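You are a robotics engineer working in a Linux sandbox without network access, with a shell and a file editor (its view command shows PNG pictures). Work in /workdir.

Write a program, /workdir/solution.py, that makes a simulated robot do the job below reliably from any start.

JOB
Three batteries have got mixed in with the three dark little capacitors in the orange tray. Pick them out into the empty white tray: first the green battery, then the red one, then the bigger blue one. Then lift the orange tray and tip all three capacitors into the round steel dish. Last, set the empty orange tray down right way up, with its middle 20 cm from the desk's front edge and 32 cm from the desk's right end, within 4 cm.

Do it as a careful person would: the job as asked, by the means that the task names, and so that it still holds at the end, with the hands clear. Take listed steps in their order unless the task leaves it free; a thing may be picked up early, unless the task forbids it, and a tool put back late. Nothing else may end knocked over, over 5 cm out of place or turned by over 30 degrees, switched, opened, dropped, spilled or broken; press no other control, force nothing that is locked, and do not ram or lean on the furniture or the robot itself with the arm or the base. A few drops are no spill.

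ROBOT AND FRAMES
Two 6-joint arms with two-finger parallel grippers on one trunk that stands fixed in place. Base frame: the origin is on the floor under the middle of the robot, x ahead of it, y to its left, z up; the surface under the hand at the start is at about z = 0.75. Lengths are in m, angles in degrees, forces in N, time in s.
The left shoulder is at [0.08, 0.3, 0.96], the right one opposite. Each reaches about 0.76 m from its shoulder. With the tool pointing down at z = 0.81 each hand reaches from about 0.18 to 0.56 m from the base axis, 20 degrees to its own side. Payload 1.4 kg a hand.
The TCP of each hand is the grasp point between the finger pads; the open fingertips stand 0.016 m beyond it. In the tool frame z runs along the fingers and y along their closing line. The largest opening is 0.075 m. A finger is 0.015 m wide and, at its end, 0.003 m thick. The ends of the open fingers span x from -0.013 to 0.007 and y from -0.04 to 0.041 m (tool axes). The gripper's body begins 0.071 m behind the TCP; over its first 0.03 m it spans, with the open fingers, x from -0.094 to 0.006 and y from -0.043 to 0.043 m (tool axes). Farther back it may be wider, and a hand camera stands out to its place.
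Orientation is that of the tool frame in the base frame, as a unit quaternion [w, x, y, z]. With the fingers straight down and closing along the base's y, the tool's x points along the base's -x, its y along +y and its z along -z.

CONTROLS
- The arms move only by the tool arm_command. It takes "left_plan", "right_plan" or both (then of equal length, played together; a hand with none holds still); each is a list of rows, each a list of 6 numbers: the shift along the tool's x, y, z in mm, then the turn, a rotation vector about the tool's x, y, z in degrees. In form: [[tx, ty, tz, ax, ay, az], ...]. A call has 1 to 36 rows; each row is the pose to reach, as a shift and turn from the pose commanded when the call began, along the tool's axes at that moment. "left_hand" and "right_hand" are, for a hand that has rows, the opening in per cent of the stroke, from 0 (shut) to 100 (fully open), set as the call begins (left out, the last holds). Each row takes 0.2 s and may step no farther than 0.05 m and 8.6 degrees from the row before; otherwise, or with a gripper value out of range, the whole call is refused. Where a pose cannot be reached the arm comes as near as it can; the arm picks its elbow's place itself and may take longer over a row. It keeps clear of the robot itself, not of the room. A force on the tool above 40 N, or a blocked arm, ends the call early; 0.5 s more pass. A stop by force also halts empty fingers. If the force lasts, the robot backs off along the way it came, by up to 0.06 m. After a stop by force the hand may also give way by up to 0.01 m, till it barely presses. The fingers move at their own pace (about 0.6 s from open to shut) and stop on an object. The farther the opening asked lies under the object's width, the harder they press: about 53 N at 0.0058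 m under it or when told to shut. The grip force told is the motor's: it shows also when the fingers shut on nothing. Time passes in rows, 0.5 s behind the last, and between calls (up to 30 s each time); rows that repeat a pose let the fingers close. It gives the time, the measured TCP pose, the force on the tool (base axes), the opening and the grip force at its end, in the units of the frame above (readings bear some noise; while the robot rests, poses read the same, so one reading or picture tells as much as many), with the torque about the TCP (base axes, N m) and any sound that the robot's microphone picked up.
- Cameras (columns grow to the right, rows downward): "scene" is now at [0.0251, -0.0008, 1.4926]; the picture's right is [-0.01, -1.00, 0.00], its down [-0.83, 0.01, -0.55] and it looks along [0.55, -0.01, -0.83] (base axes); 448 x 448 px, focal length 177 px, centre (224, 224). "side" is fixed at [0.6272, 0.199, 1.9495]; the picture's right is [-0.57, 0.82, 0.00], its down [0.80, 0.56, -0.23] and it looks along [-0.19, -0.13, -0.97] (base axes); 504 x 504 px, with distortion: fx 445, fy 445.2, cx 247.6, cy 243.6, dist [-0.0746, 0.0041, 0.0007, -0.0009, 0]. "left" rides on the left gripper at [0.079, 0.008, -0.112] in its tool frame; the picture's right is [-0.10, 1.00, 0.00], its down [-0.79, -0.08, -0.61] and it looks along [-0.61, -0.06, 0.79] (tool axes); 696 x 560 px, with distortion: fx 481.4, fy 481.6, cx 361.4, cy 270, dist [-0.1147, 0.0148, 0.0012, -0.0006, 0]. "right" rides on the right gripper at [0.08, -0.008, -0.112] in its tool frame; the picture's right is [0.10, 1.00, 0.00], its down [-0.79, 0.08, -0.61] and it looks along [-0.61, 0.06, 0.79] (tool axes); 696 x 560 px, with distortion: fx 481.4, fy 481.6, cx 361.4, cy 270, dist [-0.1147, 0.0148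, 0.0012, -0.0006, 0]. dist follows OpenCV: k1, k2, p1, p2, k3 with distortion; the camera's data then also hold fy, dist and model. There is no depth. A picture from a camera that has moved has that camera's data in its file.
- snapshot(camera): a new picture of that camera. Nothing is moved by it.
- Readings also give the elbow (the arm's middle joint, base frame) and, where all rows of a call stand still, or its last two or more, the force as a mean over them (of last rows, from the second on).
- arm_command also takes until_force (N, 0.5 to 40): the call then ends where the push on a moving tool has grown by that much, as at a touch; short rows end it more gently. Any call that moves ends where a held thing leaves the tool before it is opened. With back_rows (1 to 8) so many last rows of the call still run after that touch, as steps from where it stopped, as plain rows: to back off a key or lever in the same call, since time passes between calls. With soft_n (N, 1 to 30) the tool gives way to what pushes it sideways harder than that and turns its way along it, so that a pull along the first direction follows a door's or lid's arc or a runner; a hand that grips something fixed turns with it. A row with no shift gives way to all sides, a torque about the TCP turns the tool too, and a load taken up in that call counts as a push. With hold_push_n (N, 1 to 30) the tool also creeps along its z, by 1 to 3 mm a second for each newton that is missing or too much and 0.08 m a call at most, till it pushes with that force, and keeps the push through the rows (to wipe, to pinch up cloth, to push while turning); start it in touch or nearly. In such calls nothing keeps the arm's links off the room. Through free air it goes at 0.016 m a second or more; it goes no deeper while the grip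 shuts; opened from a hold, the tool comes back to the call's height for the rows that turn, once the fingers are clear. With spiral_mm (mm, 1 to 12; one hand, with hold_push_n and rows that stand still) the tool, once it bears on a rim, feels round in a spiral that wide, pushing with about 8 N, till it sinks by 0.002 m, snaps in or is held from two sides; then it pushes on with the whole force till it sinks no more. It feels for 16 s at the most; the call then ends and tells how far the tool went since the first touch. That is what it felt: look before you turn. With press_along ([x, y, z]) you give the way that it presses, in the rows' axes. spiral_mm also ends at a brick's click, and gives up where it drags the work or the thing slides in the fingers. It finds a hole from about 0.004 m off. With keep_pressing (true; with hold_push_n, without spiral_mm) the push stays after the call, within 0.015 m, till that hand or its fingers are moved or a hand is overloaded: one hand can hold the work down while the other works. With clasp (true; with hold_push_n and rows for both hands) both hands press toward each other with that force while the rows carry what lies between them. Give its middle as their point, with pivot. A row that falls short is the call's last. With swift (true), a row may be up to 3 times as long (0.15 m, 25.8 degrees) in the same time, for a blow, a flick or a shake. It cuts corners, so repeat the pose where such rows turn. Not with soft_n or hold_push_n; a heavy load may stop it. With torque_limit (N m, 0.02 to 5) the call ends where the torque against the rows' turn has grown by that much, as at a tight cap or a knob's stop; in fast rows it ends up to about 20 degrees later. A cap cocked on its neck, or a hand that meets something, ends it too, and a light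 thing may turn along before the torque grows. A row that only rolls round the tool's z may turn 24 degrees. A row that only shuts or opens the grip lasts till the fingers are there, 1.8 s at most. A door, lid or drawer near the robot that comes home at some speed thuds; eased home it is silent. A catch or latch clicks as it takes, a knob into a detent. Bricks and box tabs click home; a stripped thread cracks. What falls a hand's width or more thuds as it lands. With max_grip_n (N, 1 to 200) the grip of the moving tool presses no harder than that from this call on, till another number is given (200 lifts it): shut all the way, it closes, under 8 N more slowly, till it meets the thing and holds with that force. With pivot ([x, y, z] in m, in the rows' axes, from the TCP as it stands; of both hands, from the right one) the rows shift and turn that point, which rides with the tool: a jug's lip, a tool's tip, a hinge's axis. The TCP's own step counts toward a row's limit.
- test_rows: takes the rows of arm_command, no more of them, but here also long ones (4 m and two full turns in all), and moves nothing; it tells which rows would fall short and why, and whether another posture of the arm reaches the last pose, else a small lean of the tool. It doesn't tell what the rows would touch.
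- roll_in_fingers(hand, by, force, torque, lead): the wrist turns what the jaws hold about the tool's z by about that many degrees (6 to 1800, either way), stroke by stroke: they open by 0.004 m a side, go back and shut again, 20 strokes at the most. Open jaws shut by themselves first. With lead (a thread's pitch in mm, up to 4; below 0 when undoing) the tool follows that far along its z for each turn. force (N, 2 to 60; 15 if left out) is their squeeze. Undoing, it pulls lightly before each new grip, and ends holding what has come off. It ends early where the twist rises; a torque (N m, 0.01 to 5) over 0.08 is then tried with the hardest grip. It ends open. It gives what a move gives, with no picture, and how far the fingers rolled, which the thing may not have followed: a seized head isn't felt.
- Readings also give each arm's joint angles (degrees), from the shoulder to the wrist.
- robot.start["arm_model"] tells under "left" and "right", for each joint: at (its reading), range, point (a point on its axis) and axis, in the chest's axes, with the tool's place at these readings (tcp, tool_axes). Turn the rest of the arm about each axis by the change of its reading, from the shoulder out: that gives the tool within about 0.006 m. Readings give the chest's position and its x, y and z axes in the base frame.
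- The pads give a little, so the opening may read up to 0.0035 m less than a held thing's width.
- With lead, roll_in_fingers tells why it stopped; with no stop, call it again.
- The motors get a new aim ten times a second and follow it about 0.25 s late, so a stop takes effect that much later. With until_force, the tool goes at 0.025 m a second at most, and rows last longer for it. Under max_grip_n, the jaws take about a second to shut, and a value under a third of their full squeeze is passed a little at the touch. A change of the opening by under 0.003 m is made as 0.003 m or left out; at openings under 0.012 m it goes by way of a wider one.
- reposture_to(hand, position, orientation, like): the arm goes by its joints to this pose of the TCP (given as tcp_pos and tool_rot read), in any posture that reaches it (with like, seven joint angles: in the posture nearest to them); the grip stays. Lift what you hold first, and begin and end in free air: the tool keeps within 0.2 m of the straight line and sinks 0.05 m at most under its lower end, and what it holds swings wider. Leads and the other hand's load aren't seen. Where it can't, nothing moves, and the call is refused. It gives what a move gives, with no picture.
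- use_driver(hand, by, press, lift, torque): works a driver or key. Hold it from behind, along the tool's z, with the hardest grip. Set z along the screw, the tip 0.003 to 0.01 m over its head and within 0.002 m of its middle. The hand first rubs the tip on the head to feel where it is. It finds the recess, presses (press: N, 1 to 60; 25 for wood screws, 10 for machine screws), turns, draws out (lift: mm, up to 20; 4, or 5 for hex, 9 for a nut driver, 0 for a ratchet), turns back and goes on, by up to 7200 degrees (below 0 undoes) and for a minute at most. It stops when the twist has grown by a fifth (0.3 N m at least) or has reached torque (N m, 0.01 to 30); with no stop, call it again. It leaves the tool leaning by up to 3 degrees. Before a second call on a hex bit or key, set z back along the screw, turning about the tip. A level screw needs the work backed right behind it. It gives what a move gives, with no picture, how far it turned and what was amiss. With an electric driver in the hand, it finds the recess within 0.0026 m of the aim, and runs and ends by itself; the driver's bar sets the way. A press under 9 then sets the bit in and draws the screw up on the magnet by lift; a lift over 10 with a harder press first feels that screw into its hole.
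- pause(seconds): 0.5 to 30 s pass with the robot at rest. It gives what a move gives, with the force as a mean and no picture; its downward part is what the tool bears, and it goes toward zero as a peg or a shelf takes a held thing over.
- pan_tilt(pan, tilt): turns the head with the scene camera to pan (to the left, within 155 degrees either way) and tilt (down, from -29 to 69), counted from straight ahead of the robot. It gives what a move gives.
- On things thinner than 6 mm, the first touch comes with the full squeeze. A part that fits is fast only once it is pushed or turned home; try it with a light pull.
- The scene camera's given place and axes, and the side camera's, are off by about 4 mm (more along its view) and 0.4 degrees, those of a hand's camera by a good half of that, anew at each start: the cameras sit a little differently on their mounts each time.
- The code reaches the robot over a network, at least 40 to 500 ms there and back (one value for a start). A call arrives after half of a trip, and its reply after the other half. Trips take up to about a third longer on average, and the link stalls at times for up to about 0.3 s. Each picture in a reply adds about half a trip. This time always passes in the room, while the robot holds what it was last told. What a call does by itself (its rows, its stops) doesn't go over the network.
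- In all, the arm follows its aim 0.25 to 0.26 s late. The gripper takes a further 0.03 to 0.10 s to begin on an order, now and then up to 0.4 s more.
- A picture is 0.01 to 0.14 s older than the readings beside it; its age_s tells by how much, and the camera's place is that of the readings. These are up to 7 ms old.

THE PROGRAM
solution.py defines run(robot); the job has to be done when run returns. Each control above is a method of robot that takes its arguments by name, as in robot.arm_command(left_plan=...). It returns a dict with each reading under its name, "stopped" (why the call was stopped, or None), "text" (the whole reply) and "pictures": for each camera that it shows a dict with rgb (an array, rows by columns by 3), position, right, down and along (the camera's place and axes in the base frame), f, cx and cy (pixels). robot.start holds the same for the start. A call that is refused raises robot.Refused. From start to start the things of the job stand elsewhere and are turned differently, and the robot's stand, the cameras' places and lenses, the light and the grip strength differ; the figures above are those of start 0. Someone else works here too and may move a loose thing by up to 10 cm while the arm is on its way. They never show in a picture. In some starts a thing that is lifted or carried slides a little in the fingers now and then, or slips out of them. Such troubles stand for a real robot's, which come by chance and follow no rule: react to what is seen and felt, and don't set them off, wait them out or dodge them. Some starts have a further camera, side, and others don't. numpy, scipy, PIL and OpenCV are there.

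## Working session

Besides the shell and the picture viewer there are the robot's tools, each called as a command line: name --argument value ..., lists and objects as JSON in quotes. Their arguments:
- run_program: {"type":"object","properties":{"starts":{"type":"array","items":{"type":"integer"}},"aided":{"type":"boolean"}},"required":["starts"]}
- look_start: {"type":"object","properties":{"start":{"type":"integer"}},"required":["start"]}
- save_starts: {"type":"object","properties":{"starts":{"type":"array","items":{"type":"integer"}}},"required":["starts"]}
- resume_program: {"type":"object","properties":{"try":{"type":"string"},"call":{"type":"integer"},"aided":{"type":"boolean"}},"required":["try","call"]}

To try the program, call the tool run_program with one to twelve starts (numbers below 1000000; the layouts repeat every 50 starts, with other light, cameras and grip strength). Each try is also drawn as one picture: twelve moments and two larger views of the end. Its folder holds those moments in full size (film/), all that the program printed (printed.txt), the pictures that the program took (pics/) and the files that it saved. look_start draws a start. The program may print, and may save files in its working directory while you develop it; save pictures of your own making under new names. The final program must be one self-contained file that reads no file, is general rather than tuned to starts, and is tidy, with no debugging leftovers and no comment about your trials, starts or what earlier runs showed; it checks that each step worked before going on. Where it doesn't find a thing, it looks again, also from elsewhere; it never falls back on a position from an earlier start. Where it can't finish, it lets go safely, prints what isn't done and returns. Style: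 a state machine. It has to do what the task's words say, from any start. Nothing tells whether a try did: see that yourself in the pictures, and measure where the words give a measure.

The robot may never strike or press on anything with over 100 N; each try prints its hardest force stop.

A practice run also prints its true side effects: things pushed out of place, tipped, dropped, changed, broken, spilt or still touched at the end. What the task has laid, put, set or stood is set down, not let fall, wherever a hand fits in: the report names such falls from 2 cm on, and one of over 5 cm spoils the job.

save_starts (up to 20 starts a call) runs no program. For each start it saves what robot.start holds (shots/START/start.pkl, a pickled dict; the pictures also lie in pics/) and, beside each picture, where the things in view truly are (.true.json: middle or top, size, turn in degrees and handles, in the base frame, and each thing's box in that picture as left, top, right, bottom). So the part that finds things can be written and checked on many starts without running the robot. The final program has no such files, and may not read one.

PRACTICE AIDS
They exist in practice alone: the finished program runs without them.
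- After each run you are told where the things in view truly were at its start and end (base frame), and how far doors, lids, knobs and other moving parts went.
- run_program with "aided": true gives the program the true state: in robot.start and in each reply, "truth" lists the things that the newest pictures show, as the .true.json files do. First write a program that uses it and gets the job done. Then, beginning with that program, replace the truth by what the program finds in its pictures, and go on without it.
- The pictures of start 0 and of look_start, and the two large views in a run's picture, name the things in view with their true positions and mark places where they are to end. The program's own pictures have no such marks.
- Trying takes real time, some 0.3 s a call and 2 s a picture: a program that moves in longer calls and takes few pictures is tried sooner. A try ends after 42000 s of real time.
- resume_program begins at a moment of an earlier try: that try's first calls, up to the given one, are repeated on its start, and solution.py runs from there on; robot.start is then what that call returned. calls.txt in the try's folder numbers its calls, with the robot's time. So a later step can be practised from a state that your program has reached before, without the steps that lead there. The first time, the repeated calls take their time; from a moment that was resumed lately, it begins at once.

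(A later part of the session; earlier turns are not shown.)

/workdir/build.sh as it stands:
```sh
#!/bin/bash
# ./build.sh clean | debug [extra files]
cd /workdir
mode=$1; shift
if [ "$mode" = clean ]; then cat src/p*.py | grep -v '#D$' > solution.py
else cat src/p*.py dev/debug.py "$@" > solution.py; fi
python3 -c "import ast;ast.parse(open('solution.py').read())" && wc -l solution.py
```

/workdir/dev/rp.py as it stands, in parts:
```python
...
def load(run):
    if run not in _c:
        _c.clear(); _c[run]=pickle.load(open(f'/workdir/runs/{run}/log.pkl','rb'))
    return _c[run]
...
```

```bash
cd /workdir && cat src/p3* src/p5*
```

```text
# ---------------------------------------------------------------- finding the small things and the desk

PATCH = np.stack(np.meshgrid(np.arange(-45, 46), np.arange(-45, 46), 0, indexing="ij"), -1)[:, :, 0] / 1000


def part_colour(view, part):
    if part is GREEN:
        mask = (view.red < -0.3) & (view.blue < 0.25)
    elif part is RED:
        mask = (view.red > 0.45) & (view.red + view.blue > 0.68) & (abs(view.blue - 0.1) < 0.3)
    elif part is BLUE:
        mask = (view.blue > 0.55) & (view.red < 0.1)
    else:
        around = cv2.morphologyEx(view.light, cv2.MORPH_CLOSE, np.ones((61, 61), np.uint8))
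        return opened(~view.wood | (view.light < 0.42 * around), 2)
    return opened(mask & (view.light > 0.05), 1)


def bare_floor(view, vessel):
    """Where the picture has the colour of a vessel's floor, or of the desk and the trays on it."""
    if vessel is None:
        return view.wood | view.colour_of(ORANGE) | view.colour_of(WHITE)
    return view.red - view.blue > 0.1 if vessel is ORANGE else view.colour_of(vessel)


def match_cylinder(evidence, part):
    """The level pose in a patch, with x along the part, at which the part covers the most evidence."""
    def match(yaw):
        along, across, _ = np.moveaxis(PATCH[15:-15, 15:-15] @ turn((0, 0, yaw)), -1, 0)
        shape = np.maximum(1 - (across / (0.65 * part.diameter)) ** 2, 0)
        shape *= np.clip((part.length / 2 - abs(along)) * 1000, 0, 1)
        scores = cv2.filter2D(evidence, -1, shape / shape.sum(), borderType=cv2.BORDER_CONSTANT)
        return scores.max(), yaw, scores.argmax()

    rough = max(match(yaw) for yaw in range(0, 180, 10))[1]
    _, yaw, cell = max(match(yaw) for yaw in range(rough - 6, rough + 7))
    return pose(PATCH.reshape(-1, 3)[cell], turn((0, 0, yaw)))


def find_part(view, part, drift, room, astray):
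    """The level frame under the lying part, with x along it, or None. If astray, it may also lie on the desk."""
    own = part_colour(view, part) & view.free
    own = cv2.morphologyEx(own.astype(np.uint8), cv2.MORPH_CLOSE, disc(5)) > 0
    others = np.any([part_colour(view, other) for other in BATTERIES], axis=0)
    found = []
    for blob in blobs(grown(own, 4), 250):
        place = view.on_plane(pixels_of(blob), drift, DESK_Z + 0.008).mean(0)
        holder, floor = room.holder_of(place), room.floor_at(place)
        in_tray = holder in (ORANGE, WHITE) and part is not CAPACITOR
        if not in_tray and not (astray and room.is_bare(place, 0.0) and norm(place - view.camera[:3, 3]) < 0.4):
            continue
        place[2] = floor + 0.7 * part.diameter
        pixels = view.project(apply(drift, PATCH + place))
        coloured = view.sample(own & blob, pixels)
        bare = view.sample(bare_floor(view, holder) | others, pixels)
        frame = match_cylinder(np.where(coloured, 1.0, (0.4 - bare) * view.sample(view.free, pixels)), part)
        along, across, _ = np.moveaxis(abs(apply(inv(frame), PATCH)), -1, 0)
        inside = (along < part.length / 2) & (across < part.diameter / 2)
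        around = (along > part.length / 2 + 0.008) | (across > part.diameter / 2 + 0.005)
        near = (along < part.length / 2 + 0.016) & (across < part.diameter / 2 + 0.013)
        score = (coloured[inside].sum() - 2 * coloured[around].sum()) / inside.sum()
        if score > 0.3 and (in_tray or bare[around & near].mean() > 0.82):
            rank = -norm((place - view.tool[:3, 3])[:2]) if part is CAPACITOR else in_tray + score
            found.append((rank, shifted(frame, *place[:2], floor)))
    return max(found, key=lambda entry: entry[0])[1] if found else None


def shows_in_hand(view, part, hold):
    """Whether the part's colour shows where the fingers should be holding it."""
    body = np.vstack([part.outline + (0, 0, z) for z in (0, part.diameter)])
    place = view.region(apply(view.tool @ inv(hold), body))
    dbg("   in hand", part_colour(view, part)[place].mean().round(2))  #D
    return part_colour(view, part)[place].mean() > 0.015


def tray_contents(view, sighting):
    """Points on whatever lies in the orange tray."""
    opening = view.region(apply(sighting.frame, ORANGE.ring(ORANGE.height, 0.002)))
    things = opened(opening & view.free & (~bare_floor(view, ORANGE) | part_colour(view, RED)), 1)
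    if not things.any():
        return np.empty((0, 3))
    return apply(sighting.level, view.on_plane(pixels_of(things), sighting.frame, TRAY_FLOOR + 0.007))


MAP_X, MAP_Y, MAP_CELL = 0.1, -0.9, 0.004
MAP_POINTS = np.stack(np.meshgrid(MAP_X + MAP_CELL * np.arange(280), MAP_Y + MAP_CELL * np.arange(450), DESK_Z,
                                  indexing="ij"), -1)[:, :, 0]


def from_above(view, image):
    """An image of the view, spread out over the map of the desk's plane."""
    pixels = view.project(MAP_POINTS).astype(np.float32)
    return cv2.remap(image.astype(np.float32), pixels[..., 0], pixels[..., 1], cv2.INTER_LINEAR)


def straightest_line(along, across, slopes):
    """The slope and offset of the line that most of the points lie on, and how many do."""
    def support(slope):
        offsets = across - slope * along
        close = abs(offsets[:, None] - offsets) < 0.005
        best = close[close.sum(1).argmax()]
        return best.sum(), -offsets[best].std(), slope, offsets[best].mean()
    count, _, slope, offset = max(support(slope) for slope in slopes)
    return slope, offset, count


def find_desk(view):
    """The frame at the desk's front right corner: x goes inward, y along the front edge. Or None."""
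    bright = (from_above(view, view.light) > 0.6) & (from_above(view, view.wood | view.glare) > 0.5)
    tops = blobs(opened(bright, 1), 10000)
    if not tops:
        return None
    top = tops[0]
    columns = np.flatnonzero(top.sum(0) > 20)[15:200]
    front = MAP_X + MAP_CELL * (top[:, columns].argmax(0) - 0.5)
    slope, offset, on_front = straightest_line(MAP_Y + MAP_CELL * columns, front, np.arange(-0.4, 0.4, 0.005))
    frame = on_desk(offset, 0, -np.degrees(np.arctan(slope)))
    rows = np.flatnonzero(top.sum(1) > 20)[5:130]
    ends = apply(inv(frame), MAP_POINTS[rows, top[rows].argmax(1)])
    ends = ends[ends[:, 1] < np.percentile(ends[:, 1], 10) + 0.015]
    if on_front < 50 or len(ends) < 30:
        return None
    return frame @ pose((0, np.median(ends[:, 1]) - MAP_CELL / 2, 0))


def distance_to_tower(view, desk):
    """A map of the distance to the big dark box at the back of the desk, less a margin for the camera's errors."""
    depth, along, _ = np.moveaxis(apply(inv(desk), MAP_POINTS), -1, 0)
    light = np.where((depth > 0.2) & (depth < 0.5) & (along > 0.1) & (along < 1.2), from_above(view, view.light), 1)
    whole, darkest = (blobs(opened(light < limit, 12), 1) for limit in (0.38, 0.28))
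    if not whole:
        return np.ones(depth.shape)
    face = (darkest or whole)[0]
    front = np.median(np.where(face, depth, 1).min(0)[face.any(0)])
    return beside_and_over(along[whole[0]].min() - 0.009 - along, front - 0.012 - depth) - 0.018


def beside_and_over(beside, over):
    """The distance from a box, given the distances from two of its faces; negative inside."""
    return np.hypot(np.maximum(beside, 0), np.maximum(over, 0)) + np.minimum(np.maximum(beside, over), 0)


class Room:
    """What is known of the desk and of what stands on it."""
    CLUTTER_HEIGHT = 0.03
    TRUNK_FRONT = 0.08

    def __init__(self, view, desk):
        self.desk = desk
        self.places = {}     # the best known frame of each vessel that stands on the desk
        self.from_head = {}  # its frame as the head camera last saw it
        self.update(view)
        behind = apply(inv(desk), MAP_POINTS)[..., 0] > 0.24
        taken = behind & (from_above(view, view.wood & (view.light > 0.45) | view.glare) < 0.5)
        taken &= from_above(view, grown(self.covered(view), 3)) < 0.5
        self.to_clutter = ndimage.distance_transform_edt(~opened(taken, 1)) * MAP_CELL
        self.to_tower = distance_to_tower(view, desk)

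    def note(self, view, vessel, last=None):
        """Notes where the head camera sees a vessel. Tells whether it does."""
        view.free &= view.region(apply(self.desk, list(itertools.product((0.006, 0.5), (0, 1.3), (0,)))))
        sighting = find_vessel(view, vessel, last)
        if sighting is None or self.depth(sighting.level[:3, 3]) > WORK_DEPTH + 0.05 * (vessel in self.from_head):
            return False
        self.from_head[vessel] = sighting.level
        if vessel not in self.places or norm((sighting.level - self.places[vessel])[:2, 3]) > 0.025:
            self.places[vessel] = sighting.level
        return True

    def update(self, view):
        """Tells whether the head camera sees all the vessels."""
        return all([self.note(view, vessel) for vessel in (ORANGE, WHITE, DISH)])

    def covered(self, view):
        """The part of a head camera's picture that the vessels cover."""
        mask = np.zeros_like(view.free)
        for vessel, frame in self.from_head.items():
            mask |= view.region(apply(frame, np.vstack([vessel.ring(0), vessel.ring(vessel.height)])))
        return mask

    def desk_in_dish(self, view):
        """The share of the dish's known place in which the head camera sees bare desk."""
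        inside = view.region(apply(self.places[DISH], DISH.ring(DISH.height, 0.012)))
        desk = view.wood & (view.light > 0.5) & (view.blue < 0.1) & (view.red < 0.1)
        dbg("   dish wood", opened(desk, 1)[inside].mean().round(3))  #D
        return opened(desk, 1)[inside].mean()

    def specks(self, view):
        """The places of small dark things that the head camera sees on the open desk, the largest first."""
        around = cv2.morphologyEx(view.light, cv2.MORPH_CLOSE, disc(3))
        mask = (around > 0.6) & (view.light < 0.8 * around) & ~grown(self.covered(view), 2)
        places = [view.on_plane(pixels_of(blob), np.eye(4), DESK_Z).mean(0) for blob in blobs(mask, 1)]
        return [place for place in places if self.is_bare(place, 0.012) and self.depth(place) > 0.01
                and abs(place[1]) < WORK_WIDTH - 0.1]

    @property
    def goal(self):
        return self.desk @ pose((GOAL_FROM_FRONT, GOAL_FROM_RIGHT, 0))

    def without(self, vessel):
        room = copy.copy(self)
        room.places = {other: frame for other, frame in self.places.items() if other is not vessel}
        return room

    def sparing(self, frame):
        """The room with a patch of the desk round a frame kept free."""
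        room = copy.copy(self)
        room.places = {**self.places, Vessel("patch", 0.03, 0.03, 0.012, 0.03, ()): frame}
        return room

    def depth(self, place):
        """How far a place is from the desk's front edge; infinite if it is off the desk's working part."""
        depth, along, _ = apply(inv(self.desk), place)
        return depth if depth > 0 and 0.1 < along < 1.25 else np.inf

    def holder_of(self, place):
        """The vessel that a place lies in, or None."""
        for vessel, frame in self.places.items():
            if vessel.gap(apply(inv(frame), (place[0], place[1], DESK_Z))) < 0:
                return vessel
        return None

    def is_bare(self, place, margin):
        """Whether a place is on the desk's working part, clear of what is known to stand there."""
        clearance = self.clearance(np.array([(*place[:2], DESK_Z)]), desk=False)[0]
        return self.depth(place) < WORK_DEPTH and abs(place[1]) < WORK_WIDTH and clearance > margin

    def walls(self):
        """Points along the vessels' walls; the dish's high wall needs a wider berth."""
        return np.vstack([apply(frame, along_sides(vessel.ring(0, inset))) for vessel, frame in self.places.items()
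                          for inset in ((-0.008,) if vessel is DISH else (0, TRAY_WALL))])

    def floor_at(self, place):
        return DESK_Z + (TRAY_FLOOR if self.holder_of(place) else 0.0)

    def clearance(self, points, ignore=(), desk=True):
        """The distance of points from the desk and the things on it."""
        height = points[..., 2] - DESK_Z
        cells = np.moveaxis((points[..., :2] - (MAP_X, MAP_Y)) / MAP_CELL, -1, 0)
        to_tower, to_clutter = (ndimage.map_coordinates(distances, cells, order=0, mode="nearest")
                                for distances in (self.to_tower, self.to_clutter))
        gaps = [points[..., 0] - self.TRUNK_FRONT, to_tower, beside_and_over(to_clutter, height - self.CLUTTER_HEIGHT)]
        if desk:
            gaps.append(beside_and_over(-apply(inv(self.desk), points)[..., 0], height))
        for vessel, frame in self.places.items():
            if vessel not in ignore:
                local = apply(inv(frame), points)
                gaps.append(beside_and_over(vessel.gap(local), local[..., 2] - vessel.height))
        return np.min(gaps, axis=0)


# ---------------------------------------------------------------- planning with a small part

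FINGER_REACH, FINGER_THICKNESS = 0.015, 0.004  # of the piece of a finger that is low enough to meet things
RELEASE = 0.012  # the fingers open by this much to let go


def plan_pinch(part, frame, obstacles):
    """Where the fingers have most room beside a lying part: the point between them, their opening, what is spare."""
    local = apply(inv(frame), obstacles)
    choices = []
    for along in np.array((0, 0.15, -0.15, 0.3, -0.3)) * part.length:
        beside = local[abs(local[:, 0] - along) < FINGER_REACH, 1]
        gaps = np.array([np.min(side * beside[side * beside > 0], initial=1.0) for side in (1, -1)]) - part.diameter / 2
        spare = np.clip((gaps - FINGER_THICKNESS) / 2, -0.002, 0.008)
        choices.append((spare.min() - 0.15 * abs(along), along, *spare))
    _, along, left, right = max(choices)
    return (along, (left - right) / 2, 0), part.diameter + left + right, min(left, right)


def over_tray(frame, lean):
    return grip_pose(frame[:3, 3] + (0, 0, 0.045), 0, lean)


def pinch_choices(linkage, room, part, frame, point):
    """Tool poses that pinch a lying part at a point, their leans, and how comfortable each lean is over its tray."""
    yaws, leans = np.array(list(itertools.product((0, 180), range(0, 51, 5)))).T
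    tools = np.array([frame @ grip_pose(point, yaw, lean) for yaw, lean in zip(yaws, leans)])
    return tools, leans, ease(linkage, room, np.array([over_tray(room.places[part.home], lean) for lean in leans]))


def slot_choices(room, part, hold, obstacles):
    """Tool poses that lay the held part in its tray, and their costs: free room counts most, then a tidy row."""
    fingers = rectangle(FINGER_REACH, (part.diameter + RELEASE) / 2 + FINGER_THICKNESS) + (hold[0, 3], 0, 0)
    footprint = np.vstack([part.outline, fingers])
    choices = np.array(list(itertools.product(np.arange(-3, 4) * 0.01, np.arange(-4, 5) * 0.011, range(-90, 91, 15))))
    middle = room.places[part.home][:3, 3] + (0, 0, TRAY_FLOOR)
    slots = np.array([pose(middle + (x, y, 0), turn((0, 0, yaw))) for x, y, yaw in choices])
    free = cKDTree(obstacles[:, :2]).query(balls_at(slots, footprint)[..., :2])[0].min(-1)
    in_row = (-0.01, {GREEN: 0.033, BLUE: -0.033}.get(part, 0.0))
    costs = norm(choices[:, :2] - in_row, axis=1) * 8 + abs(choices[:, 2]) / 150 - np.minimum(free, 0.008) * 250
    return slots @ hold, costs


# ---------------------------------------------------------------- planning with the tray

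TRAY_BALLS = np.array([(x, y, z, 0.0) for z in (0, ORANGE.height)
                       for x in np.linspace(-1, 1, 5) * ORANGE.half_x for y in np.linspace(-1, 1, 7) * ORANGE.half_y
                       if abs(x) == ORANGE.half_x or abs(y) == ORANGE.half_y])
POUR_ANGLES = np.array((70, 78, 90, 100, 108, 115, 120, 125))
LIP_HEIGHTS = np.array((25, -4, -6, -6, -2, 4, 8, 11)) / 1000  # of the lowest corner over the dish's rim
SURE_ANGLES = 6  # so many of them have to be reached
SLANTS = (30, 20)
POUR_YAWS = np.arange(0, 360, 7.5)


def wall_grips(leans, offsets):
    """Poses in the tray's frame in which the fingers pinch one of its walls, clear of the corners."""
    grips = []
    for lean, offset, yaw, side in itertools.product(leans, offsets, (0, 90, 180, 270), (1, -1)):
        along, across = (ORANGE.half_x, ORANGE.half_y)[::1 if yaw % 180 == 0 else -1]
        if offset + 0.018 + 0.016 * np.tan(np.radians(32 - lean)) < along and -offset + 0.028 < along:
            point = heading(yaw) * offset + heading(yaw + 90) * side * (across - TRAY_WALL / 2)
            grips.append(grip_pose((*point[:2], TRAY_FLOOR), yaw, lean))
    return np.array(grips)


def tray_load(hold):
    """Balls in the tool frame that cover the held tray."""
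    return np.c_[apply(inv(hold), TRAY_BALLS[:, :3]), TRAY_BALLS[:, 3]]


def ease_to_take(linkage, room, tools):
    """How comfortable it is to be at tool poses with open fingers, and to go straight up from them."""
    fingers = 0.8 + room_for(room, tools, TIP_BALLS, desk=False) / 0.012
    return np.min([ease(linkage, room, tools), fingers, linkage.margin(shifted(tools, z=0.05)) / 12], axis=0)


def tipped_trays(dish, corner, slant):
    """Tray poses by angle and yaw that pour over a corner, slant degrees away from over the short wall."""
    lip = np.array((corner[0] * (ORANGE.half_x - 0.005), corner[1] * (ORANGE.half_y - 0.005), ORANGE.height))
    way = np.array((corner[0] * np.sin(np.radians(slant)), corner[1] * np.cos(np.radians(slant)), 0))
    upright = turn((0, 0, -bearing(way)))
    aside = 0.4 * (upright @ lip)[1]
    trays = []
    for angle, height in zip(POUR_ANGLES, LIP_HEIGHTS):
        rotation = turn((0, angle, 0)) @ upright
        trays.append(pose((-0.015, aside, DISH.height + height) - rotation @ lip, rotation))
    return np.array([on_desk(*dish[:2], yaw) for yaw in POUR_YAWS])[None] @ np.array(trays)[:, None]


def easiest_tipping(linkage, room, hold, trays):
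    """The easiest way through the tipped trays: the comfort and the tray's pose at each angle."""
    tools = trays @ hold
    comfort = np.minimum(ease(linkage, room, tools), room_for(room, trays, TRAY_BALLS, ignore=(DISH,)) / 0.015)
    cost = np.exp(-3 * np.clip(comfort, -3, 1.5))
    cost[SURE_ANGLES:] = np.minimum(cost[SURE_ANGLES:], 0.8) / 4
    joints = linkage.joints(tools)
    swerve = abs(wrap(POUR_YAWS[:, None] - POUR_YAWS))
    links = [cost[row][:, None] + (abs(joints[row][:, None] - joints[row - 1]).max(-1) / 50) ** 4
             + swerve * 0.003 + 1e6 * (swerve > 16) for row in range(1, len(cost))]
    columns = cheapest_chain(cost[0], links)[1]
    rows = np.arange(len(cost))
    return comfort[rows, columns], trays[rows, columns]


def plan_pour(linkage, room, hold):
    """How well the tray can be tipped into the dish when held so, and the tool's poses for it."""
    best = (-1.0, [])
    corners = sorted(itertools.product((1, -1), (1, -1)), key=lambda corner: -corner[0] * hold[0, 3])
    for slant, corner in itertools.product(SLANTS, corners):
        trays = tipped_trays(room.places[DISH][:2, 3], corner, slant)
        if linkage.margin(trays[:SURE_ANGLES] @ hold).max(1).min() < 2:
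            continue
        comfort, trays = easiest_tipping(linkage, room, hold, trays)
        reached = np.cumprod(comfort > 0.15).sum()
        worth = min(comfort[:SURE_ANGLES].min(), 0.8) * (1 if slant == SLANTS[0] else 0.6)
        if worth > best[0] and reached >= SURE_ANGLES:
            best = (worth, list(trays[:reached] @ hold))
        if worth > 0.5:
            break
    return best


def spot_comfort(room, spots):
    """How well the tray can stand at level poses."""
    rims = balls_at(spots, TRAY_BALLS[:len(TRAY_BALLS) // 2])
    from_edge = apply(inv(room.desk), rims)[..., 0].min(-1)
    return np.minimum(room.clearance(rims, desk=False).min(-1), from_edge) / 0.02


def plan_put_away(linkage, room, hold):
    """How well the tray, held so, can be put at its goal, and its pose there."""
    nudges = [(0, 0)] + [heading(yaw)[:2] * reach for reach in (0.008, 0.015, 0.022) for yaw in range(0, 360, 45)]
    choices = np.array([(*nudge, yaw) for nudge in nudges for yaw in range(0, 360, 15)])
    spots = np.array([room.goal @ pose((x, y, 0), turn((0, 0, yaw))) for x, y, yaw in choices])
    comfort = np.minimum(ease_to_take(linkage, room, spots @ hold), spot_comfort(room, spots))
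    worth = np.minimum(comfort, 1) - norm(choices[:, :2], axis=1) * 20 - abs(wrap(choices[:, 2], 180)) / 300
    worth[comfort < 0.2] = -1
    return worth.max(), spots[worth.argmax()]


def free_spots(linkage, room, hold):
    """Level poses at which the tray, held so, can be set down, and the comfort of each."""
    spots = np.array([room.desk @ pose((depth, along, 0)) for depth in np.arange(0.07, 0.27, 0.02)
                      for along in np.arange(0.2, 1.0, 0.02)])
    spots = spots[room.clearance(spots[:, :3, 3], desk=False) > ORANGE.half_x + 0.01]
    turns = np.array([pose(rotation=turn((0, 0, yaw))) for yaw in range(0, 360, 15)])
    spots = (spots[:, None] @ turns).reshape(-1, 4, 4)
    spots = spots[linkage.margin(spots @ hold) > 3]
    comfort = np.minimum(ease_to_take(linkage, room, spots @ hold), spot_comfort(room, spots))
    return spots[comfort > 0.2], comfort[comfort > 0.2]


def plan_fetch(filler, spilt, linkage, room, hold):
    """How well the tray, held so, can be put within the filler's reach and clear of a spilt part, and where."""
    spots, comfort = free_spots(linkage, room.sparing(spilt), hold)
    if not len(spots):
        return -1.0, None
    worth = np.minimum(comfort, ease(filler, room, np.array([over_tray(spot, 30) for spot in spots])))
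    return worth.max(), spots[worth.argmax()]


@dataclass
class Purpose:
    """What the tray is taken for: the grips to choose from, what judges them, and the worth that is good enough."""
    grips: np.ndarray
    plan: object
    enough: float

    def best_grip(self, linkage, room, contents):
        """The worth of the first good grip on the standing tray, or else of the best, and that grip."""
        tools, around = room.places[ORANGE] @ self.grips, room.without(ORANGE)
        comforts = ease_to_take(linkage, around, tools)
        tips = tools[:, :3, 3] + 0.012 * tools[:, :3, 2]
        awkward = tips[:, 2] > DESK_Z + 0.04  # at the raised end of a leaning tray
        if len(contents):
            awkward |= cKDTree(contents[:, :2]).query(tips[:, :2])[0] < 0.02
        comforts[awkward] = np.minimum(comforts[awkward], 0.2)
        best = (-1.0, None)
        for grip, comfort in zip(self.grips, comforts):
            if comfort > max(best[0], 0.15):
                worth = min(comfort, self.plan(linkage, around, grip)[0])
                if worth > best[0]:
                    best = (worth, grip)
                if worth > self.enough:
                    break
        return best

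    def stopover(self, giver, takers, room, hold):
        """Where an arm can set the tray down so that it can be taken again for this purpose."""
        spots, comfort = free_spots(giver, room, hold)
        if not len(spots):
            raise Trouble("there is no room to set the tray down")
        onward = np.full(len(spots), -1.0)
        for taker, grip in itertools.product(takers, self.grips):
            tools = spots @ grip
            near = taker.margin(tools) > 3
            if near.any():
                worth = np.minimum(ease_to_take(taker, room, tools[near]), 2 * self.plan(taker, room, grip)[0] + 0.3)
                onward[near] = np.maximum(onward[near], worth)
        worth = np.minimum(np.minimum(comfort, onward), 1.8) + 0.05 * np.minimum(comfort, 2)
        return spots[(worth - 0.2 * norm(spots[:, :2, 3] - room.goal[:2, 3], axis=1)).argmax()]


POURING = Purpose(wall_grips((-30, -20, 40), (0.015, 0.0, -0.025)), plan_pour, 0.6)
PUTTING_AWAY = Purpose(wall_grips((20, 35, 0, -20), (0.0, -0.025, 0.025)), plan_put_away, 0.95)
SHIFTING = Purpose(PUTTING_AWAY.grips, lambda *_: (1.0, None), 0.95)
```

```bash
cd /workdir && cat src/p4* src/p6* dev/debug.py
```

```text
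# ---------------------------------------------------------------- the arms

HAND_BALLS = np.array(  # x, y, z and radius in the tool frame: the camera and the gripper's body
    [(0.082, 0, -0.115, 0.022), (0.04, 0, -0.125, 0.012)]
    + [(x, y, -0.081, 0.010) for x in (-0.086, -0.044, -0.002) for y in (-0.04, 0, 0.04)]
    + [(-0.044, 0, -0.12, 0.045), (-0.044, 0, -0.17, 0.04)])
WRIST_BALLS = np.array([(-0.06, 0, 0, 0.038), (0, 0, -0.07, 0.045)])  # the motors, in the frame of the wrist link
TIP_BALLS = np.array([(0, y, z, r) for y in (-0.018, 0.018) for z, r in ((0.008, 0.008), (-0.03, 0.02))]
                     + [(-0.04, y, -0.045, 0.015) for y in (-0.012, 0.012)])


class Linkage:
    """An arm's kinematics. Its joints: swing, shoulder, elbow, wrist pitch, wrist yaw, roll."""

    def __init__(self, start, side):
        model = start["arm_model"][side]
        points = np.array(model["point"]) @ np.array(start["chest axes"]) + start["chest position"]
        tcp = np.array(model["tcp"]) @ np.array(start["chest axes"]) + start["chest position"]
        tool = np.array(model["tool_axes"]) @ np.array(start["chest axes"])
        self.foot = np.array((*points[0, :2], points[1, 2]))
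        self.shoulder_offset = norm(points[1] - self.foot)
        self.upper, self.fore = norm(points[3] - points[1]), norm(points[4] - points[3])
        cross = points[6] + tool[2] * ((points[5] - points[6]) @ tool[2])
        self.wrist = norm(cross - points[4])
        self.cross = tool @ (cross - tcp)
        bend = np.arccos((points[3] - points[1]) @ (points[4] - points[3]) / self.upper / self.fore)
        self.elbow_zero = model["at"][3] - np.degrees(bend)
        ranges = np.array(model["range"], float)
        self.limits = np.array([(-100, 100), ranges[1], (self.elbow_zero + 15, ranges[3, 1]), ranges[4],
                                ranges[5] - ranges[5].mean(), ranges[6]])

    def wrist_link(self, tools):
        """The swing and the pitch (radians) of the wrist link for tool poses, and its frames where the axes cross."""
        cross, z = tools[..., :3, 3] + tools[..., :3, :3] @ self.cross, tools[..., :3, 2]
        swing = np.arctan2(cross[..., 1] - self.foot[1], cross[..., 0] - self.foot[0])
        pitch = np.arctan2(-z[..., 0] * np.cos(swing) - z[..., 1] * np.sin(swing), -z[..., 2]) + np.pi
        sideways = np.stack([-np.sin(swing), np.cos(swing), 0 * swing], -1)
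        along = np.stack([np.sin(pitch) * np.cos(swing), np.sin(pitch) * np.sin(swing), np.cos(pitch)], -1)
        return swing, pitch, np.stack([np.cross(sideways, along), sideways, along, cross], -1)

    def joints(self, tools):
        """The joint angles for tool poses; out of reach, the elbow's falls under its limit."""
        swing, pitch, links = self.wrist_link(tools)
        unrolled, sideways, cross = links[..., 0], links[..., 1], links[..., 3] - self.foot
        x, z = tools[..., :3, 0], tools[..., :3, 2]
        roll = np.arctan2((x * np.cross(z, unrolled)).sum(-1), (x * unrolled).sum(-1))
        out = norm(cross[..., :2], axis=-1) - self.shoulder_offset - self.wrist * np.sin(pitch)
        up = cross[..., 2] - self.wrist * np.cos(pitch)
        cosine = (out ** 2 + up ** 2 - self.upper ** 2 - self.fore ** 2) / (2 * self.upper * self.fore)
        bend = np.arccos(np.clip(cosine, -1, 1)) - np.maximum(cosine - 1, 0)
        shoulder = np.arctan2(out, up) - np.arctan2(self.fore * np.sin(bend), self.upper + self.fore * np.cos(bend))
        yaw = np.arcsin(np.clip((z * sideways).sum(-1), -1, 1))
        angles = np.degrees(np.stack([swing, shoulder, bend, pitch - shoulder - bend, yaw, roll], -1))
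        return angles + (0, 0, self.elbow_zero, -self.elbow_zero, 0, 0)

    def tool(self, joints):
        swing, shoulder, elbow, pitch, yaw, roll = joints
        frame = pose(self.foot, turn((0, 0, swing))) @ pose((self.shoulder_offset, 0, 0))
        for angle, length in ((shoulder, self.upper), (elbow - self.elbow_zero, self.fore),
                              (pitch + self.elbow_zero, self.wrist)):
            frame = frame @ pose(rotation=turn((0, angle, 0))) @ pose((0, 0, length))
        return frame @ pose(rotation=turn((-yaw, 0, 0)) @ turn((0, 0, roll))) @ pose(-self.cross)

    def margin(self, tools):
        """How many degrees the tightest joint has left."""
        joints = self.joints(tools)
        return np.minimum(joints - self.limits[:, 0], self.limits[:, 1] - joints).min(-1)

    def clearance(self, room, tools, balls=HAND_BALLS):
        """The room that is left round the wrist and round balls that ride with the tool."""
        return np.minimum(room_for(room, tools, balls), room_for(room, self.wrist_link(tools)[2], WRIST_BALLS))

    def raised(self, tool, height):
        """A higher pose, drawn toward the shoulder where the arm cannot go straight up."""
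        inward = -heading(bearing(tool[:3, 3] - self.foot))
        ends = np.array([shifted(tool, *inward[:2] * height * part, height) for part in (0, 0.25, 0.5, 1)])
        return ends[np.minimum(self.margin(ends), 3).argmax()]


def balls_at(frames, balls):
    return np.swapaxes(frames[..., :3, :3] @ balls[:, :3].T + frames[..., :3, 3:], -1, -2)


def room_for(room, frames, balls, **options):
    """The clearance of the balls in each of the frames."""
    return (room.clearance(balls_at(frames, balls), **options) - balls[:, 3]).min(-1)


def ease(linkage, room, tools):
    """How comfortable tool poses are: 1 is ample for both joints and clearance, under 0 is impossible."""
    return np.minimum(linkage.margin(tools) / 12, linkage.clearance(room, tools) / 0.02)


def grip_pose(point, yaw, lean):
    """The hand with its fingertips standing on a point."""
    tool = hand_pose((0, 0, 0), yaw, lean)
    lowest = apply(tool, ((0.006, 0, 0.016), (-0.010, 0, 0.016)))[:, 2].min()
    middle = apply(tool, (-0.002, 0, 0.012))
    return shifted(tool, point[0] - middle[0], point[1] - middle[1], point[2] - lowest)


DETOURS = np.array(list(itertools.product(np.arange(0, 0.19, 0.015), np.arange(0, 0.13, 0.02))))  # up, inward


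def cheapest_chain(first, links):
    """The cost and the columns of the cheapest way through rows; a link gives the costs [to, from] of a row."""
    total, steps = first, []
    for link in links:
        options = total + link
        steps.append(options.argmin(1))
        total = options.min(1)
    columns = [total.argmin()]
    for step in reversed(steps):
        columns.insert(0, step[columns[0]])
    return total.min(), columns


def plan_route(linkage, room, start, end, balls, wanted):
    """A way between tool poses that bulges up and toward the shoulder to keep the wanted clearance, or None."""
    straight = [start] + between(start, end, 0.015, 5)
    by_joints = [linkage.tool(angles) for angles in np.linspace(*linkage.joints(np.array([start, end])), len(straight))]
    jump = 1e9 * (abs(DETOURS[:, None] - DETOURS).max(-1) > 0.021)
    ends_only = 1e9 * DETOURS.any(1)
    best = (1e3, None)
    for line in (straight, by_joints):
        line = np.array([start] * 10 + line[1:-1] + [end] * 10)
        inward = linkage.foot[:2] - line[:, :2, 3]
        tools = np.repeat(line[:, None], len(DETOURS), 1)
        tools[..., :2, 3] += (inward / norm(inward, axis=1, keepdims=True))[:, None] * DETOURS[:, 1:]
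        tools[..., 2, 3] += DETOURS[:, 0]
        clear, margin = linkage.clearance(room, tools, balls), linkage.margin(tools)
        barred = (clear < min(0.006, clear[[0, -1], 0].min() - 0.003)) | (margin < min(2, margin[[0, -1], 0].min() - 1))
        toll = 1 + 60 * np.maximum(1 - clear / wanted, 0) ** 2 + 15 * np.maximum(1 - margin / 12, 0) ** 2 + 1e6 * barred
        links = []
        for row in range(1, len(line)):
            swing = norm(turn_vector(line[row - 1, :3, :3].T @ line[row, :3, :3])) * 0.002
            length = np.hypot(norm(tools[row, :, None, :3, 3] - tools[row - 1, :, :3, 3], axis=-1), swing)
            links.append(length * (toll[row][:, None] + toll[row - 1]) / 2 + jump)
        links[-1] += ends_only[:, None]
        cost, columns = cheapest_chain(ends_only, links)
        if cost < 0.8 * best[0]:
            best = (cost, tools[np.arange(len(line)), columns])
    return best[1]


def paced(poses, step, sweep):
    """Poses along a chain of poses, evenly spaced by step or sweep at the most, without its first."""
    fine = [poses[0]]
    for tool in poses[1:]:
        fine += between(fine[-1], tool, step / 5, sweep / 5)
    gone = np.cumsum([max(norm((after - before)[:3, 3]) / step, norm(turn_vector(inv(before) @ after)) / sweep)
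                      for before, after in zip(fine, fine[1:])])
    marks = np.linspace(0, gone[-1], int(np.ceil(gone[-1])) + 1)[1:-1]
    return [fine[1 + abs(gone - mark).argmin()] for mark in marks] + [poses[-1]]


# ---------------------------------------------------------------- driving an arm

class Arm:
    """Moves one arm. aim is the pose last commanded; the soft joints leave the tool a little off it."""
    STROKE, SHUT, MOST_ROWS = 0.075, 0.0006, 36

    def __init__(self, robot, side):
        self.robot, self.side, self.reply = robot, side, robot.start
        self.linkage = Linkage(robot.start, side)
        self.aim = self.tool
        self.errors = np.zeros(3)  # the hand's tilt and height errors in the last good sighting
        self.contrast, self.mount = 0.15, np.zeros(3)
        self.calibrate(robot.start["pictures"][side])
        outward = 1 if side == "left" else -1
        self.rest = hand_pose((0.22, 0.46 * outward, 0.94), 40 * outward, 0)

    @property
    def tool(self):
        w, x, y, z = self.reply[self.side + "_tool_rot"]
        return pose(self.reply[self.side + "_tcp_pos"], Rotation.from_quat((x, y, z, w)).as_matrix())

    @property
    def opening(self):
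        return self.reply[self.side + "_grip_width"]

    @property
    def lag(self):
        """How far the tool is above its aim."""
        return self.tool[2, 3] - self.aim[2, 3]

    @property
    def drift(self):
        return drift_about(self.tool[:3, 3], *self.errors)

    def calibrate(self, picture):
        """Keeps the camera's mounting error from the picture that shows the open fingertips best."""
        if self.opening > 0.07:
            contrast, mount = find_mount(View(picture, self.tool, self.opening), self.opening)
            if contrast > self.contrast:
                self.contrast, self.mount = contrast, mount

    def look(self):
        picture = self.robot.snapshot(camera=self.side)["pictures"][self.side]
        self.calibrate(picture)
        return View(picture, self.tool, self.opening, self.mount)

    def command(self, poses, opening=None):
        """One call, with a pose to each row."""
        steps = [inv(self.aim) @ tool for tool in poses]
        order = {self.side + "_plan": [np.r_[1000 * step[:3, 3], turn_vector(step)].tolist() for step in steps]}
        if opening is not None:
            order[self.side + "_hand"] = float(np.clip(100 * opening / self.STROKE, 0, 100))
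        stay_apart = opening is None and self.opening > self.SHUT
        self.reply = self.robot.arm_command(**order)
        self.aim = poses[-1]
        dbg_move(self, len(poses))  #D
        if self.reply["stopped"] or "out of reach" in self.reply["text"]:
            self.aim = self.tool  # the next rows count from where the tool has got to
        if self.reply["stopped"]:
            kind = Trouble if "left the tool" in self.reply["stopped"] else Bump
            raise kind(f"the {self.side} arm was {self.reply['stopped']}")
        if stay_apart and self.opening < self.SHUT:
            raise Trouble(f"the {self.side} hand has lost what it held")

    def follow(self, poses, opening=None):
        """Goes through poses, and back the way it came if something holds it back."""
        for first in range(0, len(poses), self.MOST_ROWS):
            start, part = self.aim, poses[first:first + self.MOST_ROWS]
            self.command(part, opening)
            if norm((self.tool - self.aim)[:2, 3]) > 0.03 or not same_pose(self.aim, self.tool, 0.05, 15):
                self.command([*part[-2::-1], start])
                raise Bump(f"the {self.side} arm was held back")

    def move(self, *targets, step=0.03, sweep=6.5, opening=None):
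        """Goes straight from target to target and comes to rest."""
        self.follow(paced([self.aim, *targets], step, sweep) + [targets[-1]], opening)

    def set_fingers(self, opening):
        self.follow([self.aim] * 4, opening)

    def rise(self, height):
        self.move(self.linkage.raised(self.aim, height), step=0.015)

    def corrected(self, target, height):
        """The aim, at a height over a target, that puts the tool over it if the arm goes on trailing as it does."""
        aside = (target + self.aim - self.tool)[:2, 3]
        return pose((*aside, target[2, 3] + height), self.aim[:3, :3] @ self.tool[:3, :3].T @ target[:3, :3])

    def touch_down(self, target, tolerance=0.004, opening=None):
        """Comes straight down on a level pose, bears on it lightly and eases off. Tells how far above it is."""
        target = self.drift @ target
        self.move(shifted(target, z=max(self.aim[2, 3] - target[2, 3], 0.02)), shifted(target, z=0.015),
                  step=0.008, opening=opening)
        for _ in range(6):
            if norm((self.tool - target)[:2, 3]) < tolerance:
                break
            self.move(self.corrected(target, 0.015))
        trailing = np.clip(self.lag, 0.005, 0.009)
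        aim = self.corrected(target, -trailing)
        for depth in (0.005, 0.010, 0.015):
            self.move(shifted(aim, z=-depth), step=0.006)
            if self.lag > trailing + 0.003:
                break
        height = self.tool[2, 3] - target[2, 3]
        dbg("   miss", (self.tool - target)[:3, 3] * 1e3)  #D
        self.follow([shifted(self.aim, z=self.lag + 0.002)] * 2)
        return height

    def come_free(self):
        """Lifts the fingertips just off what they stand on, so that they do not drag it as they shut."""
        height = self.tool[2, 3] + 0.001
        while self.tool[2, 3] < height and self.lag > -0.02:
            self.follow([shifted(self.aim, z=0.002)] * 2)

    def travel(self, room, target, load=TIP_BALLS, wanted=0.045, **options):
        """Goes to a level pose clear of everything; load is balls that cover what is at the fingers."""
        rise, balls = self.errors[2], np.vstack([HAND_BALLS, load])
        route = plan_route(self.linkage, room, shifted(self.aim, z=-rise), target, balls, wanted)
        if route is None:
            raise Trouble(f"the {self.side} arm finds no clear way")
        try:
            self.move(*shifted(route, z=rise), **options)
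        except Bump:
            room.to_tower -= 0.015
            raise

    def park(self, room):
        if room is None:
            self.move(self.rest)
        elif not same_pose(self.aim, self.rest, 0.03, 5):
            self.travel(room, self.rest, step=0.04)

    def easiest(self, room, tools, costs):
        """The most comfortable of some tool poses, each less its cost and the turn that it takes to get there."""
        tools = np.array(tools)
        comfort = ease(self.linkage, room, tools)
        if comfort.max() < 0.1:
            raise Trouble(f"the {self.side} arm cannot get there")
        turns = np.degrees(Rotation.from_matrix(self.aim[:3, :3].T @ tools[:, :3, :3]).magnitude())
        return tools[np.where(comfort < 0.1, -np.inf, np.minimum(comfort, 1) - costs - turns / 500).argmax()]

    def look_at(self, room, place, yaw=None, lean=15, distance=1.0, opening=STROKE):
        """Takes a picture with a place of the desk just beyond the fingers."""
        yaw = bearing(place - self.linkage.foot) / 2 if yaw is None else yaw
        choices = np.array(list(itertools.product(np.arange(-90, 91, 15), range(-30, 41, 10))))
        tools = [hand_pose(place, yaw + swerve, slope) @ pose(np.array((0.035 - slope / 3000, 0, -0.13)) * distance)
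                 for swerve, slope in choices]
        costs = abs(choices[:, 0]) / 200 + abs(choices[:, 1] - lean) / 60
        self.travel(room, self.easiest(room, tools, costs), opening=opening)
        return self.look()


import pickle, time
np.set_printoptions(precision=1, suppress=True, linewidth=200)
DBG = []
CALLS = []
def dbg(*a):
    DBG.append(' '.join(str(x) for x in a))
def dbg_move(arm, n):
    r, t = arm.reply, arm.tool
    dbg(f"  #{len(CALLS)} {arm.side[0]} n{n} t{r['clock']} aim{arm.aim[:3,3]*1e3} lag{(t[:3,3]-arm.aim[:3,3])*1e3} {turn_vector(t[:3,:3]@arm.aim[:3,:3].T)} w{arm.opening*1e3:.1f} F{np.array(r[arm.side+'_wrist_force'])} m{arm.linkage.margin(arm.aim):.0f}", r['stopped'] or '')
class Recorder:
    def __init__(s, robot):
        s.r = robot; s.start = robot.start; s.Refused = robot.Refused; s.truth = robot.start.get('truth')
    def __getattr__(s, name):
        def call(**kw):
            reply = getattr(s.r, name)(**kw)
            CALLS.append((name, kw, reply))
            if reply.get('truth'): s.truth = reply['truth']
            if name == 'snapshot': dbg(f"  #{len(CALLS)} snap", kw['camera'])
            return reply
        return call
def dbg_truth(robot, *names):
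    for t in robot.truth or []:
        if t['name'] in names: dbg('    TRUE', t['name'], np.array(t['centre'])*1e3, t['yaw'], t['tilt'])
def dbg_sight(job, vessel, g):
    name={ORANGE:'capacitor tray',WHITE:'battery tray',DISH:'steel parts dish'}[vessel]
    t=[(np.array(t['centre'])*1e3,t['yaw'],t['tilt']) for t in job.robot.truth or [] if t['name']==name]
    dbg("   sight", vessel.name, g and f"{g.level[:2,3]*1e3} yaw {yaw_of(g.level):.1f} {'' if is_level(g.level) else f'LEAN {g.level[:3,2]*100} z{g.level[2,3]*1e3:.0f} '}s{g.score:.2f} d{g.doubt*1e3:.1f} e{g.errors*(1,1,1e3)}", 'TRUE', *(t[0] if t else ()))
def dbg_parts(job, seen):
    t=[f"{np.array(t['centre'])*1e3}{t['yaw']:.0f}" for t in job.robot.truth or [] if t['name'] in ('small battery','aa battery')]
    dbg("   parts", *[f"{p.name[0]}{job.lying[p][:2,3]*1e3}{yaw_of(job.lying[p]):.0f}" for p in seen], 'TRUE', *t)
def dbg_pour(job):
    if job.robot.truth:
        job.robot.snapshot(camera='scene'); dbg_truth(job.robot, 'capacitor tray', 'capacitor')
def dbg_save(robot):
    open('dbg.txt', 'w').write('\n'.join(DBG) + '\n')
    pickle.dump((robot.start, CALLS), open('log.pkl', 'wb'))
_run = run
def run(robot):
    robot = Recorder(robot)
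    try:
        (globals().get('experiment') or _run)(robot)
    finally:
        dbg_save(robot)
```

```bash
cd /workdir && ls runs/032_start116 runs/032_start116/pics | head -100; cat runs/032_start116/printed.txt; cat dev/mont.py; head -c 1500 runs/032_start116/calls.txt
```

```text
runs/032_start116:
calls.txt
film
film.png
pics
printed.txt
solution.py

runs/032_start116/pics:
000_left.json
000_left.png
000_right.json
000_right.png
000_scene.json
000_scene.png
000_side.json
000_side.png
004_scene.json
004_scene.png
006_left.json
006_left.png
009_left.json
009_left.png
022_left.json
022_left.png
025_left.json
025_left.png
032_left.json
032_left.png
035_left.json
035_left.png
037_left.json
037_left.png
048_left.json
048_left.png
050_left.json
050_left.png
058_left.json
058_left.png
060_left.json
060_left.png
063_left.json
063_left.png
065_left.json
065_left.png
076_left.json
076_left.png
079_left.json
079_left.png
086_left.json
086_left.png
089_left.json
089_left.png
091_left.json
091_left.png
094_left.json
094_left.png
104_left.json
104_left.png
105_scene.json
105_scene.png
108_scene.json
108_scene.png
115_left.json
115_left.png
123_left.json
123_left.png
125_left.json
125_left.png
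128_scene.json
128_scene.png
130_left.json
130_left.png
134_right.json
134_right.png
136_right.json
136_right.png
144_right.json
144_right.png
146_right.json
146_right.png
154_right.json
154_right.png
158_left.json
158_left.png
160_scene.json
160_scene.png
Not done: putting the spilt capacitor in the orange tray
import sys,cv2,numpy as np
def montage(ims,cols,out,labels=None,scale=1):
    h=max(i.shape[0] for i in ims); w=max(i.shape[1] for i in ims)
    rows=(len(ims)+cols-1)//cols
    M=np.zeros((rows*h,cols*w,3),np.uint8)
    for k,i in enumerate(ims):
        i=i.copy()
        if labels: cv2.putText(i,str(labels[k]),(5,18),0,0.6,(0,255,255),2)
        M[k//cols*h:k//cols*h+i.shape[0],k%cols*w:k%cols*w+i.shape[1]]=i
    if scale!=1: M=cv2.resize(M,None,fx=scale,fy=scale,interpolation=cv2.INTER_AREA if scale<1 else cv2.INTER_CUBIC)
    cv2.imwrite(out,M)
if __name__=='__main__':
    out,cols,scale=sys.argv[1],int(sys.argv[2]),float(sys.argv[3])
    fs=sys.argv[4:]
    montage([cv2.imread(f) for f in fs],cols,out,[f.replace('/pics','').replace('.png','')[-26:] for f in fs],scale)
1 2.7 s arm_command
2 5.4 s arm_command
3 5.6 s snapshot
4 10.1 s arm_command
5 10.2 s snapshot
6 12.2 s arm_command
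7 12.4 s snapshot
8 14.2 s arm_command
9 16.1 s arm_command
10 17.2 s arm_command
11 18.3 s arm_command
12 19.4 s arm_command
13 20.5 s arm_command
14 21.6 s arm_command
15 22.7 s arm_command
16 24.4 s arm_command
17 26.1 s arm_command
18 26.3 s snapshot
19 28.9 s arm_command
20 29.1 s snapshot
21 31.5 s arm_command
22 33.4 s arm_command
23 34.5 s arm_command
24 36.2 s arm_command
25 37.9 s arm_command
26 38.0 s snapshot
27 41.1 s arm_command
28 41.3 s snapshot
29 43.4 s arm_command
30 43.5 s snapshot
31 45.5 s arm_command
32 47.4 s arm_command
33 48.5 s arm_command
34 49.6 s arm_command
35 50.7 s arm_command
36 51.8 s arm_command
37 53.5 s arm_command
38 55.2 s arm_command
39 55.4 s snapshot
40 58.0 s arm_command
41 58.2 s snapshot
42 60.4 s arm_command
43 62.3 s arm_command
44 63.4 s arm_command
45 65.0 s arm_command
46 66.7 s arm_command
47 66.9 s snapshot
48 69.7 s arm_command
49 69.8 s snapshot
50 72.0 s arm_command
51 72.2 s snapshot
52 75.9 s arm_command
53 76.1 s snapshot
54 78.0 s arm_command
55 79.9 s arm_command
56 81.0 s arm_command
57 82.1 s arm_command
58 83.2 s arm_command
59 84.3 s arm_command
60 86.0 s arm_command
61 87.7 s arm_command
62 87.9 s snapshot
63 91.3 s arm_command
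64 91.5 s snapshot
65 93.6 s arm_command
66 95.5 s arm_command
67 96.6 s arm_command
68 98.3 s arm_command
69 100.0 s arm_command
70 100.2 s snapshot
71 104.0 s arm_comman
```

```bash
cd /workdir/dev && R=../runs/032_start116/pics && python3 mont.py m1.png 3 0.7 $R/006_left.png $R/091_left.png $R/094_left.png $R/104_left.png $R/105_scene.png $R/108_scene.png; sed -n 80,125p ../runs/032_start116/calls.txt | tr '\n' ';'
```

```text
80 118.3 s arm_command;81 119.4 s arm_command;82 120.5 s arm_command;83 122.2 s arm_command;84 123.9 s arm_command;85 124.1 s snapshot;86 124.4 s snapshot;87 132.4 s arm_command;88 132.6 s snapshot;89 139.8 s arm_command;90 142.5 s arm_command;91 145.4 s arm_command;92 154.9 s arm_command;93 155.1 s snapshot;94 156.8 s arm_command;95 158.7 s arm_command;96 159.7 s arm_command;97 161.4 s arm_command;98 163.1 s arm_command;99 164.7 s arm_command;100 164.9 s snapshot;101 169.8 s arm_command;102 170.0 s snapshot;103 174.1 s arm_command;104 174.3 s snapshot;105 178.9 s arm_command;106 179.1 s snapshot;107 182.8 s arm_command;108 188.1 s arm_command;109 188.3 s snapshot;110 191.8 s arm_command;111 192.0 s snapshot;112 194.0 s arm_command;113 195.9 s arm_command;114 197.0 s arm_command;115 198.1 s arm_command;116 199.8 s arm_command;117 201.5 s arm_command;118 201.7 s snapshot;119 207.6 s arm_command;120 207.8 s snapshot;121 209.4 s arm_command;122 211.3 s arm_command;123 212.4 s arm_command;124 214.1 s arm_command;125 216.0 s arm_command;
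```

View /workdir/dev/m1.png

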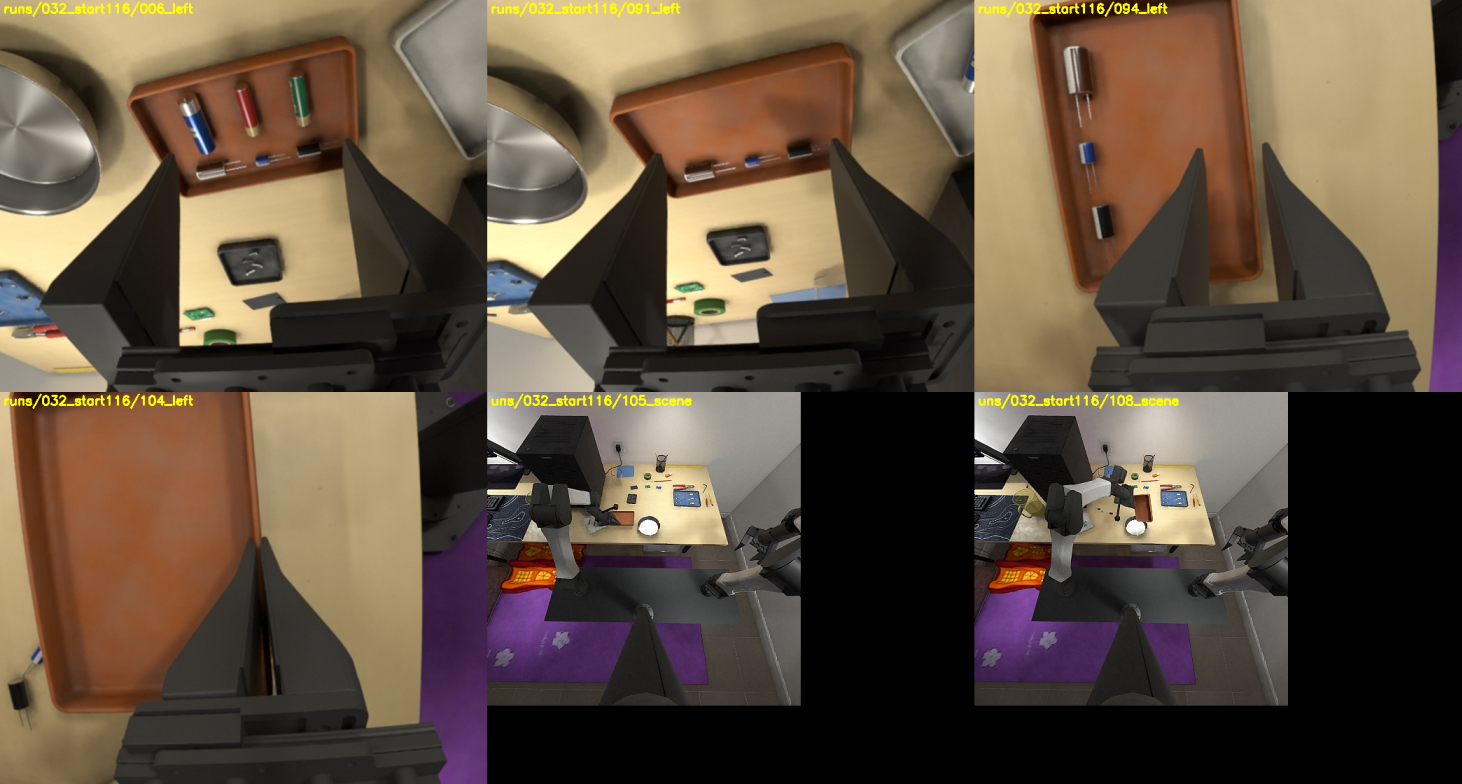

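```bash
cd /workdir && sed -n 70,88p runs/032_start116/calls.txt | tr '\n' ';'; cp solution.py dev/sol_032.py; cat dev/mkexp.py | head -80; python3 -c "
import json;print(json.load(open('runs/032_start116/pics/094_left.json')));print(json.load(open('runs/032_start116/pics/104_left.json')))"
```

```text
70 100.2 s snapshot;71 104.0 s arm_command;72 104.1 s snapshot;73 106.7 s arm_command;74 106.8 s snapshot;75 111.9 s arm_command;76 112.1 s snapshot;77 114.2 s arm_command;78 116.1 s arm_command;79 117.2 s arm_command;80 118.3 s arm_command;81 119.4 s arm_command;82 120.5 s arm_command;83 122.2 s arm_command;84 123.9 s arm_command;85 124.1 s snapshot;86 124.4 s snapshot;87 132.4 s arm_command;88 132.6 s snapshot;import sys,json,glob,subprocess
m={}
for a in sys.argv[1:]:
    s,mode=a.split(':')
    for f in glob.glob(f'/workdir/shots/{int(s)%50}/pics/*scene*.true.json'):
        d=json.load(open(f)); d=d['things'] if isinstance(d,dict) and 'things' in d else d
        m[tuple([t for t in d if t['name']=='steel parts dish'][0]['centre'][:2])]=mode
open('/tmp/extra.py','w').write(f'MODES={m!r}\n'+open('/workdir/dev/faults.py').read())
print(m); subprocess.run(['/workdir/build.sh','debug','/tmp/extra.py'])
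{'position': [0.4639, 0.153, 0.9471], 'right': [-0.9924, 0.1066, -0.061], 'down': [0.0968, 0.9845, 0.1462], 'along': [0.0757, 0.1392, -0.9874], 'f': 481.4, 'cx': 361.4, 'cy': 270.0, 'fy': 481.6, 'dist': [-0.1147, 0.0148, 0.0012, -0.0006, 0], 'model': 'radial', 'age_s': 0.055}
{'position': [0.4546, 0.1554, 0.9603], 'right': [-0.9969, 0.0757, -0.0187], 'down': [0.0734, 0.9918, 0.1048], 'along': [0.0265, 0.1032, -0.9943], 'f': 481.4, 'cx': 361.4, 'cy': 270.0, 'fy': 481.6, 'dist': [-0.1147, 0.0148, 0.0012, -0.0006, 0], 'model': 'radial', 'age_s': 0.039}
```

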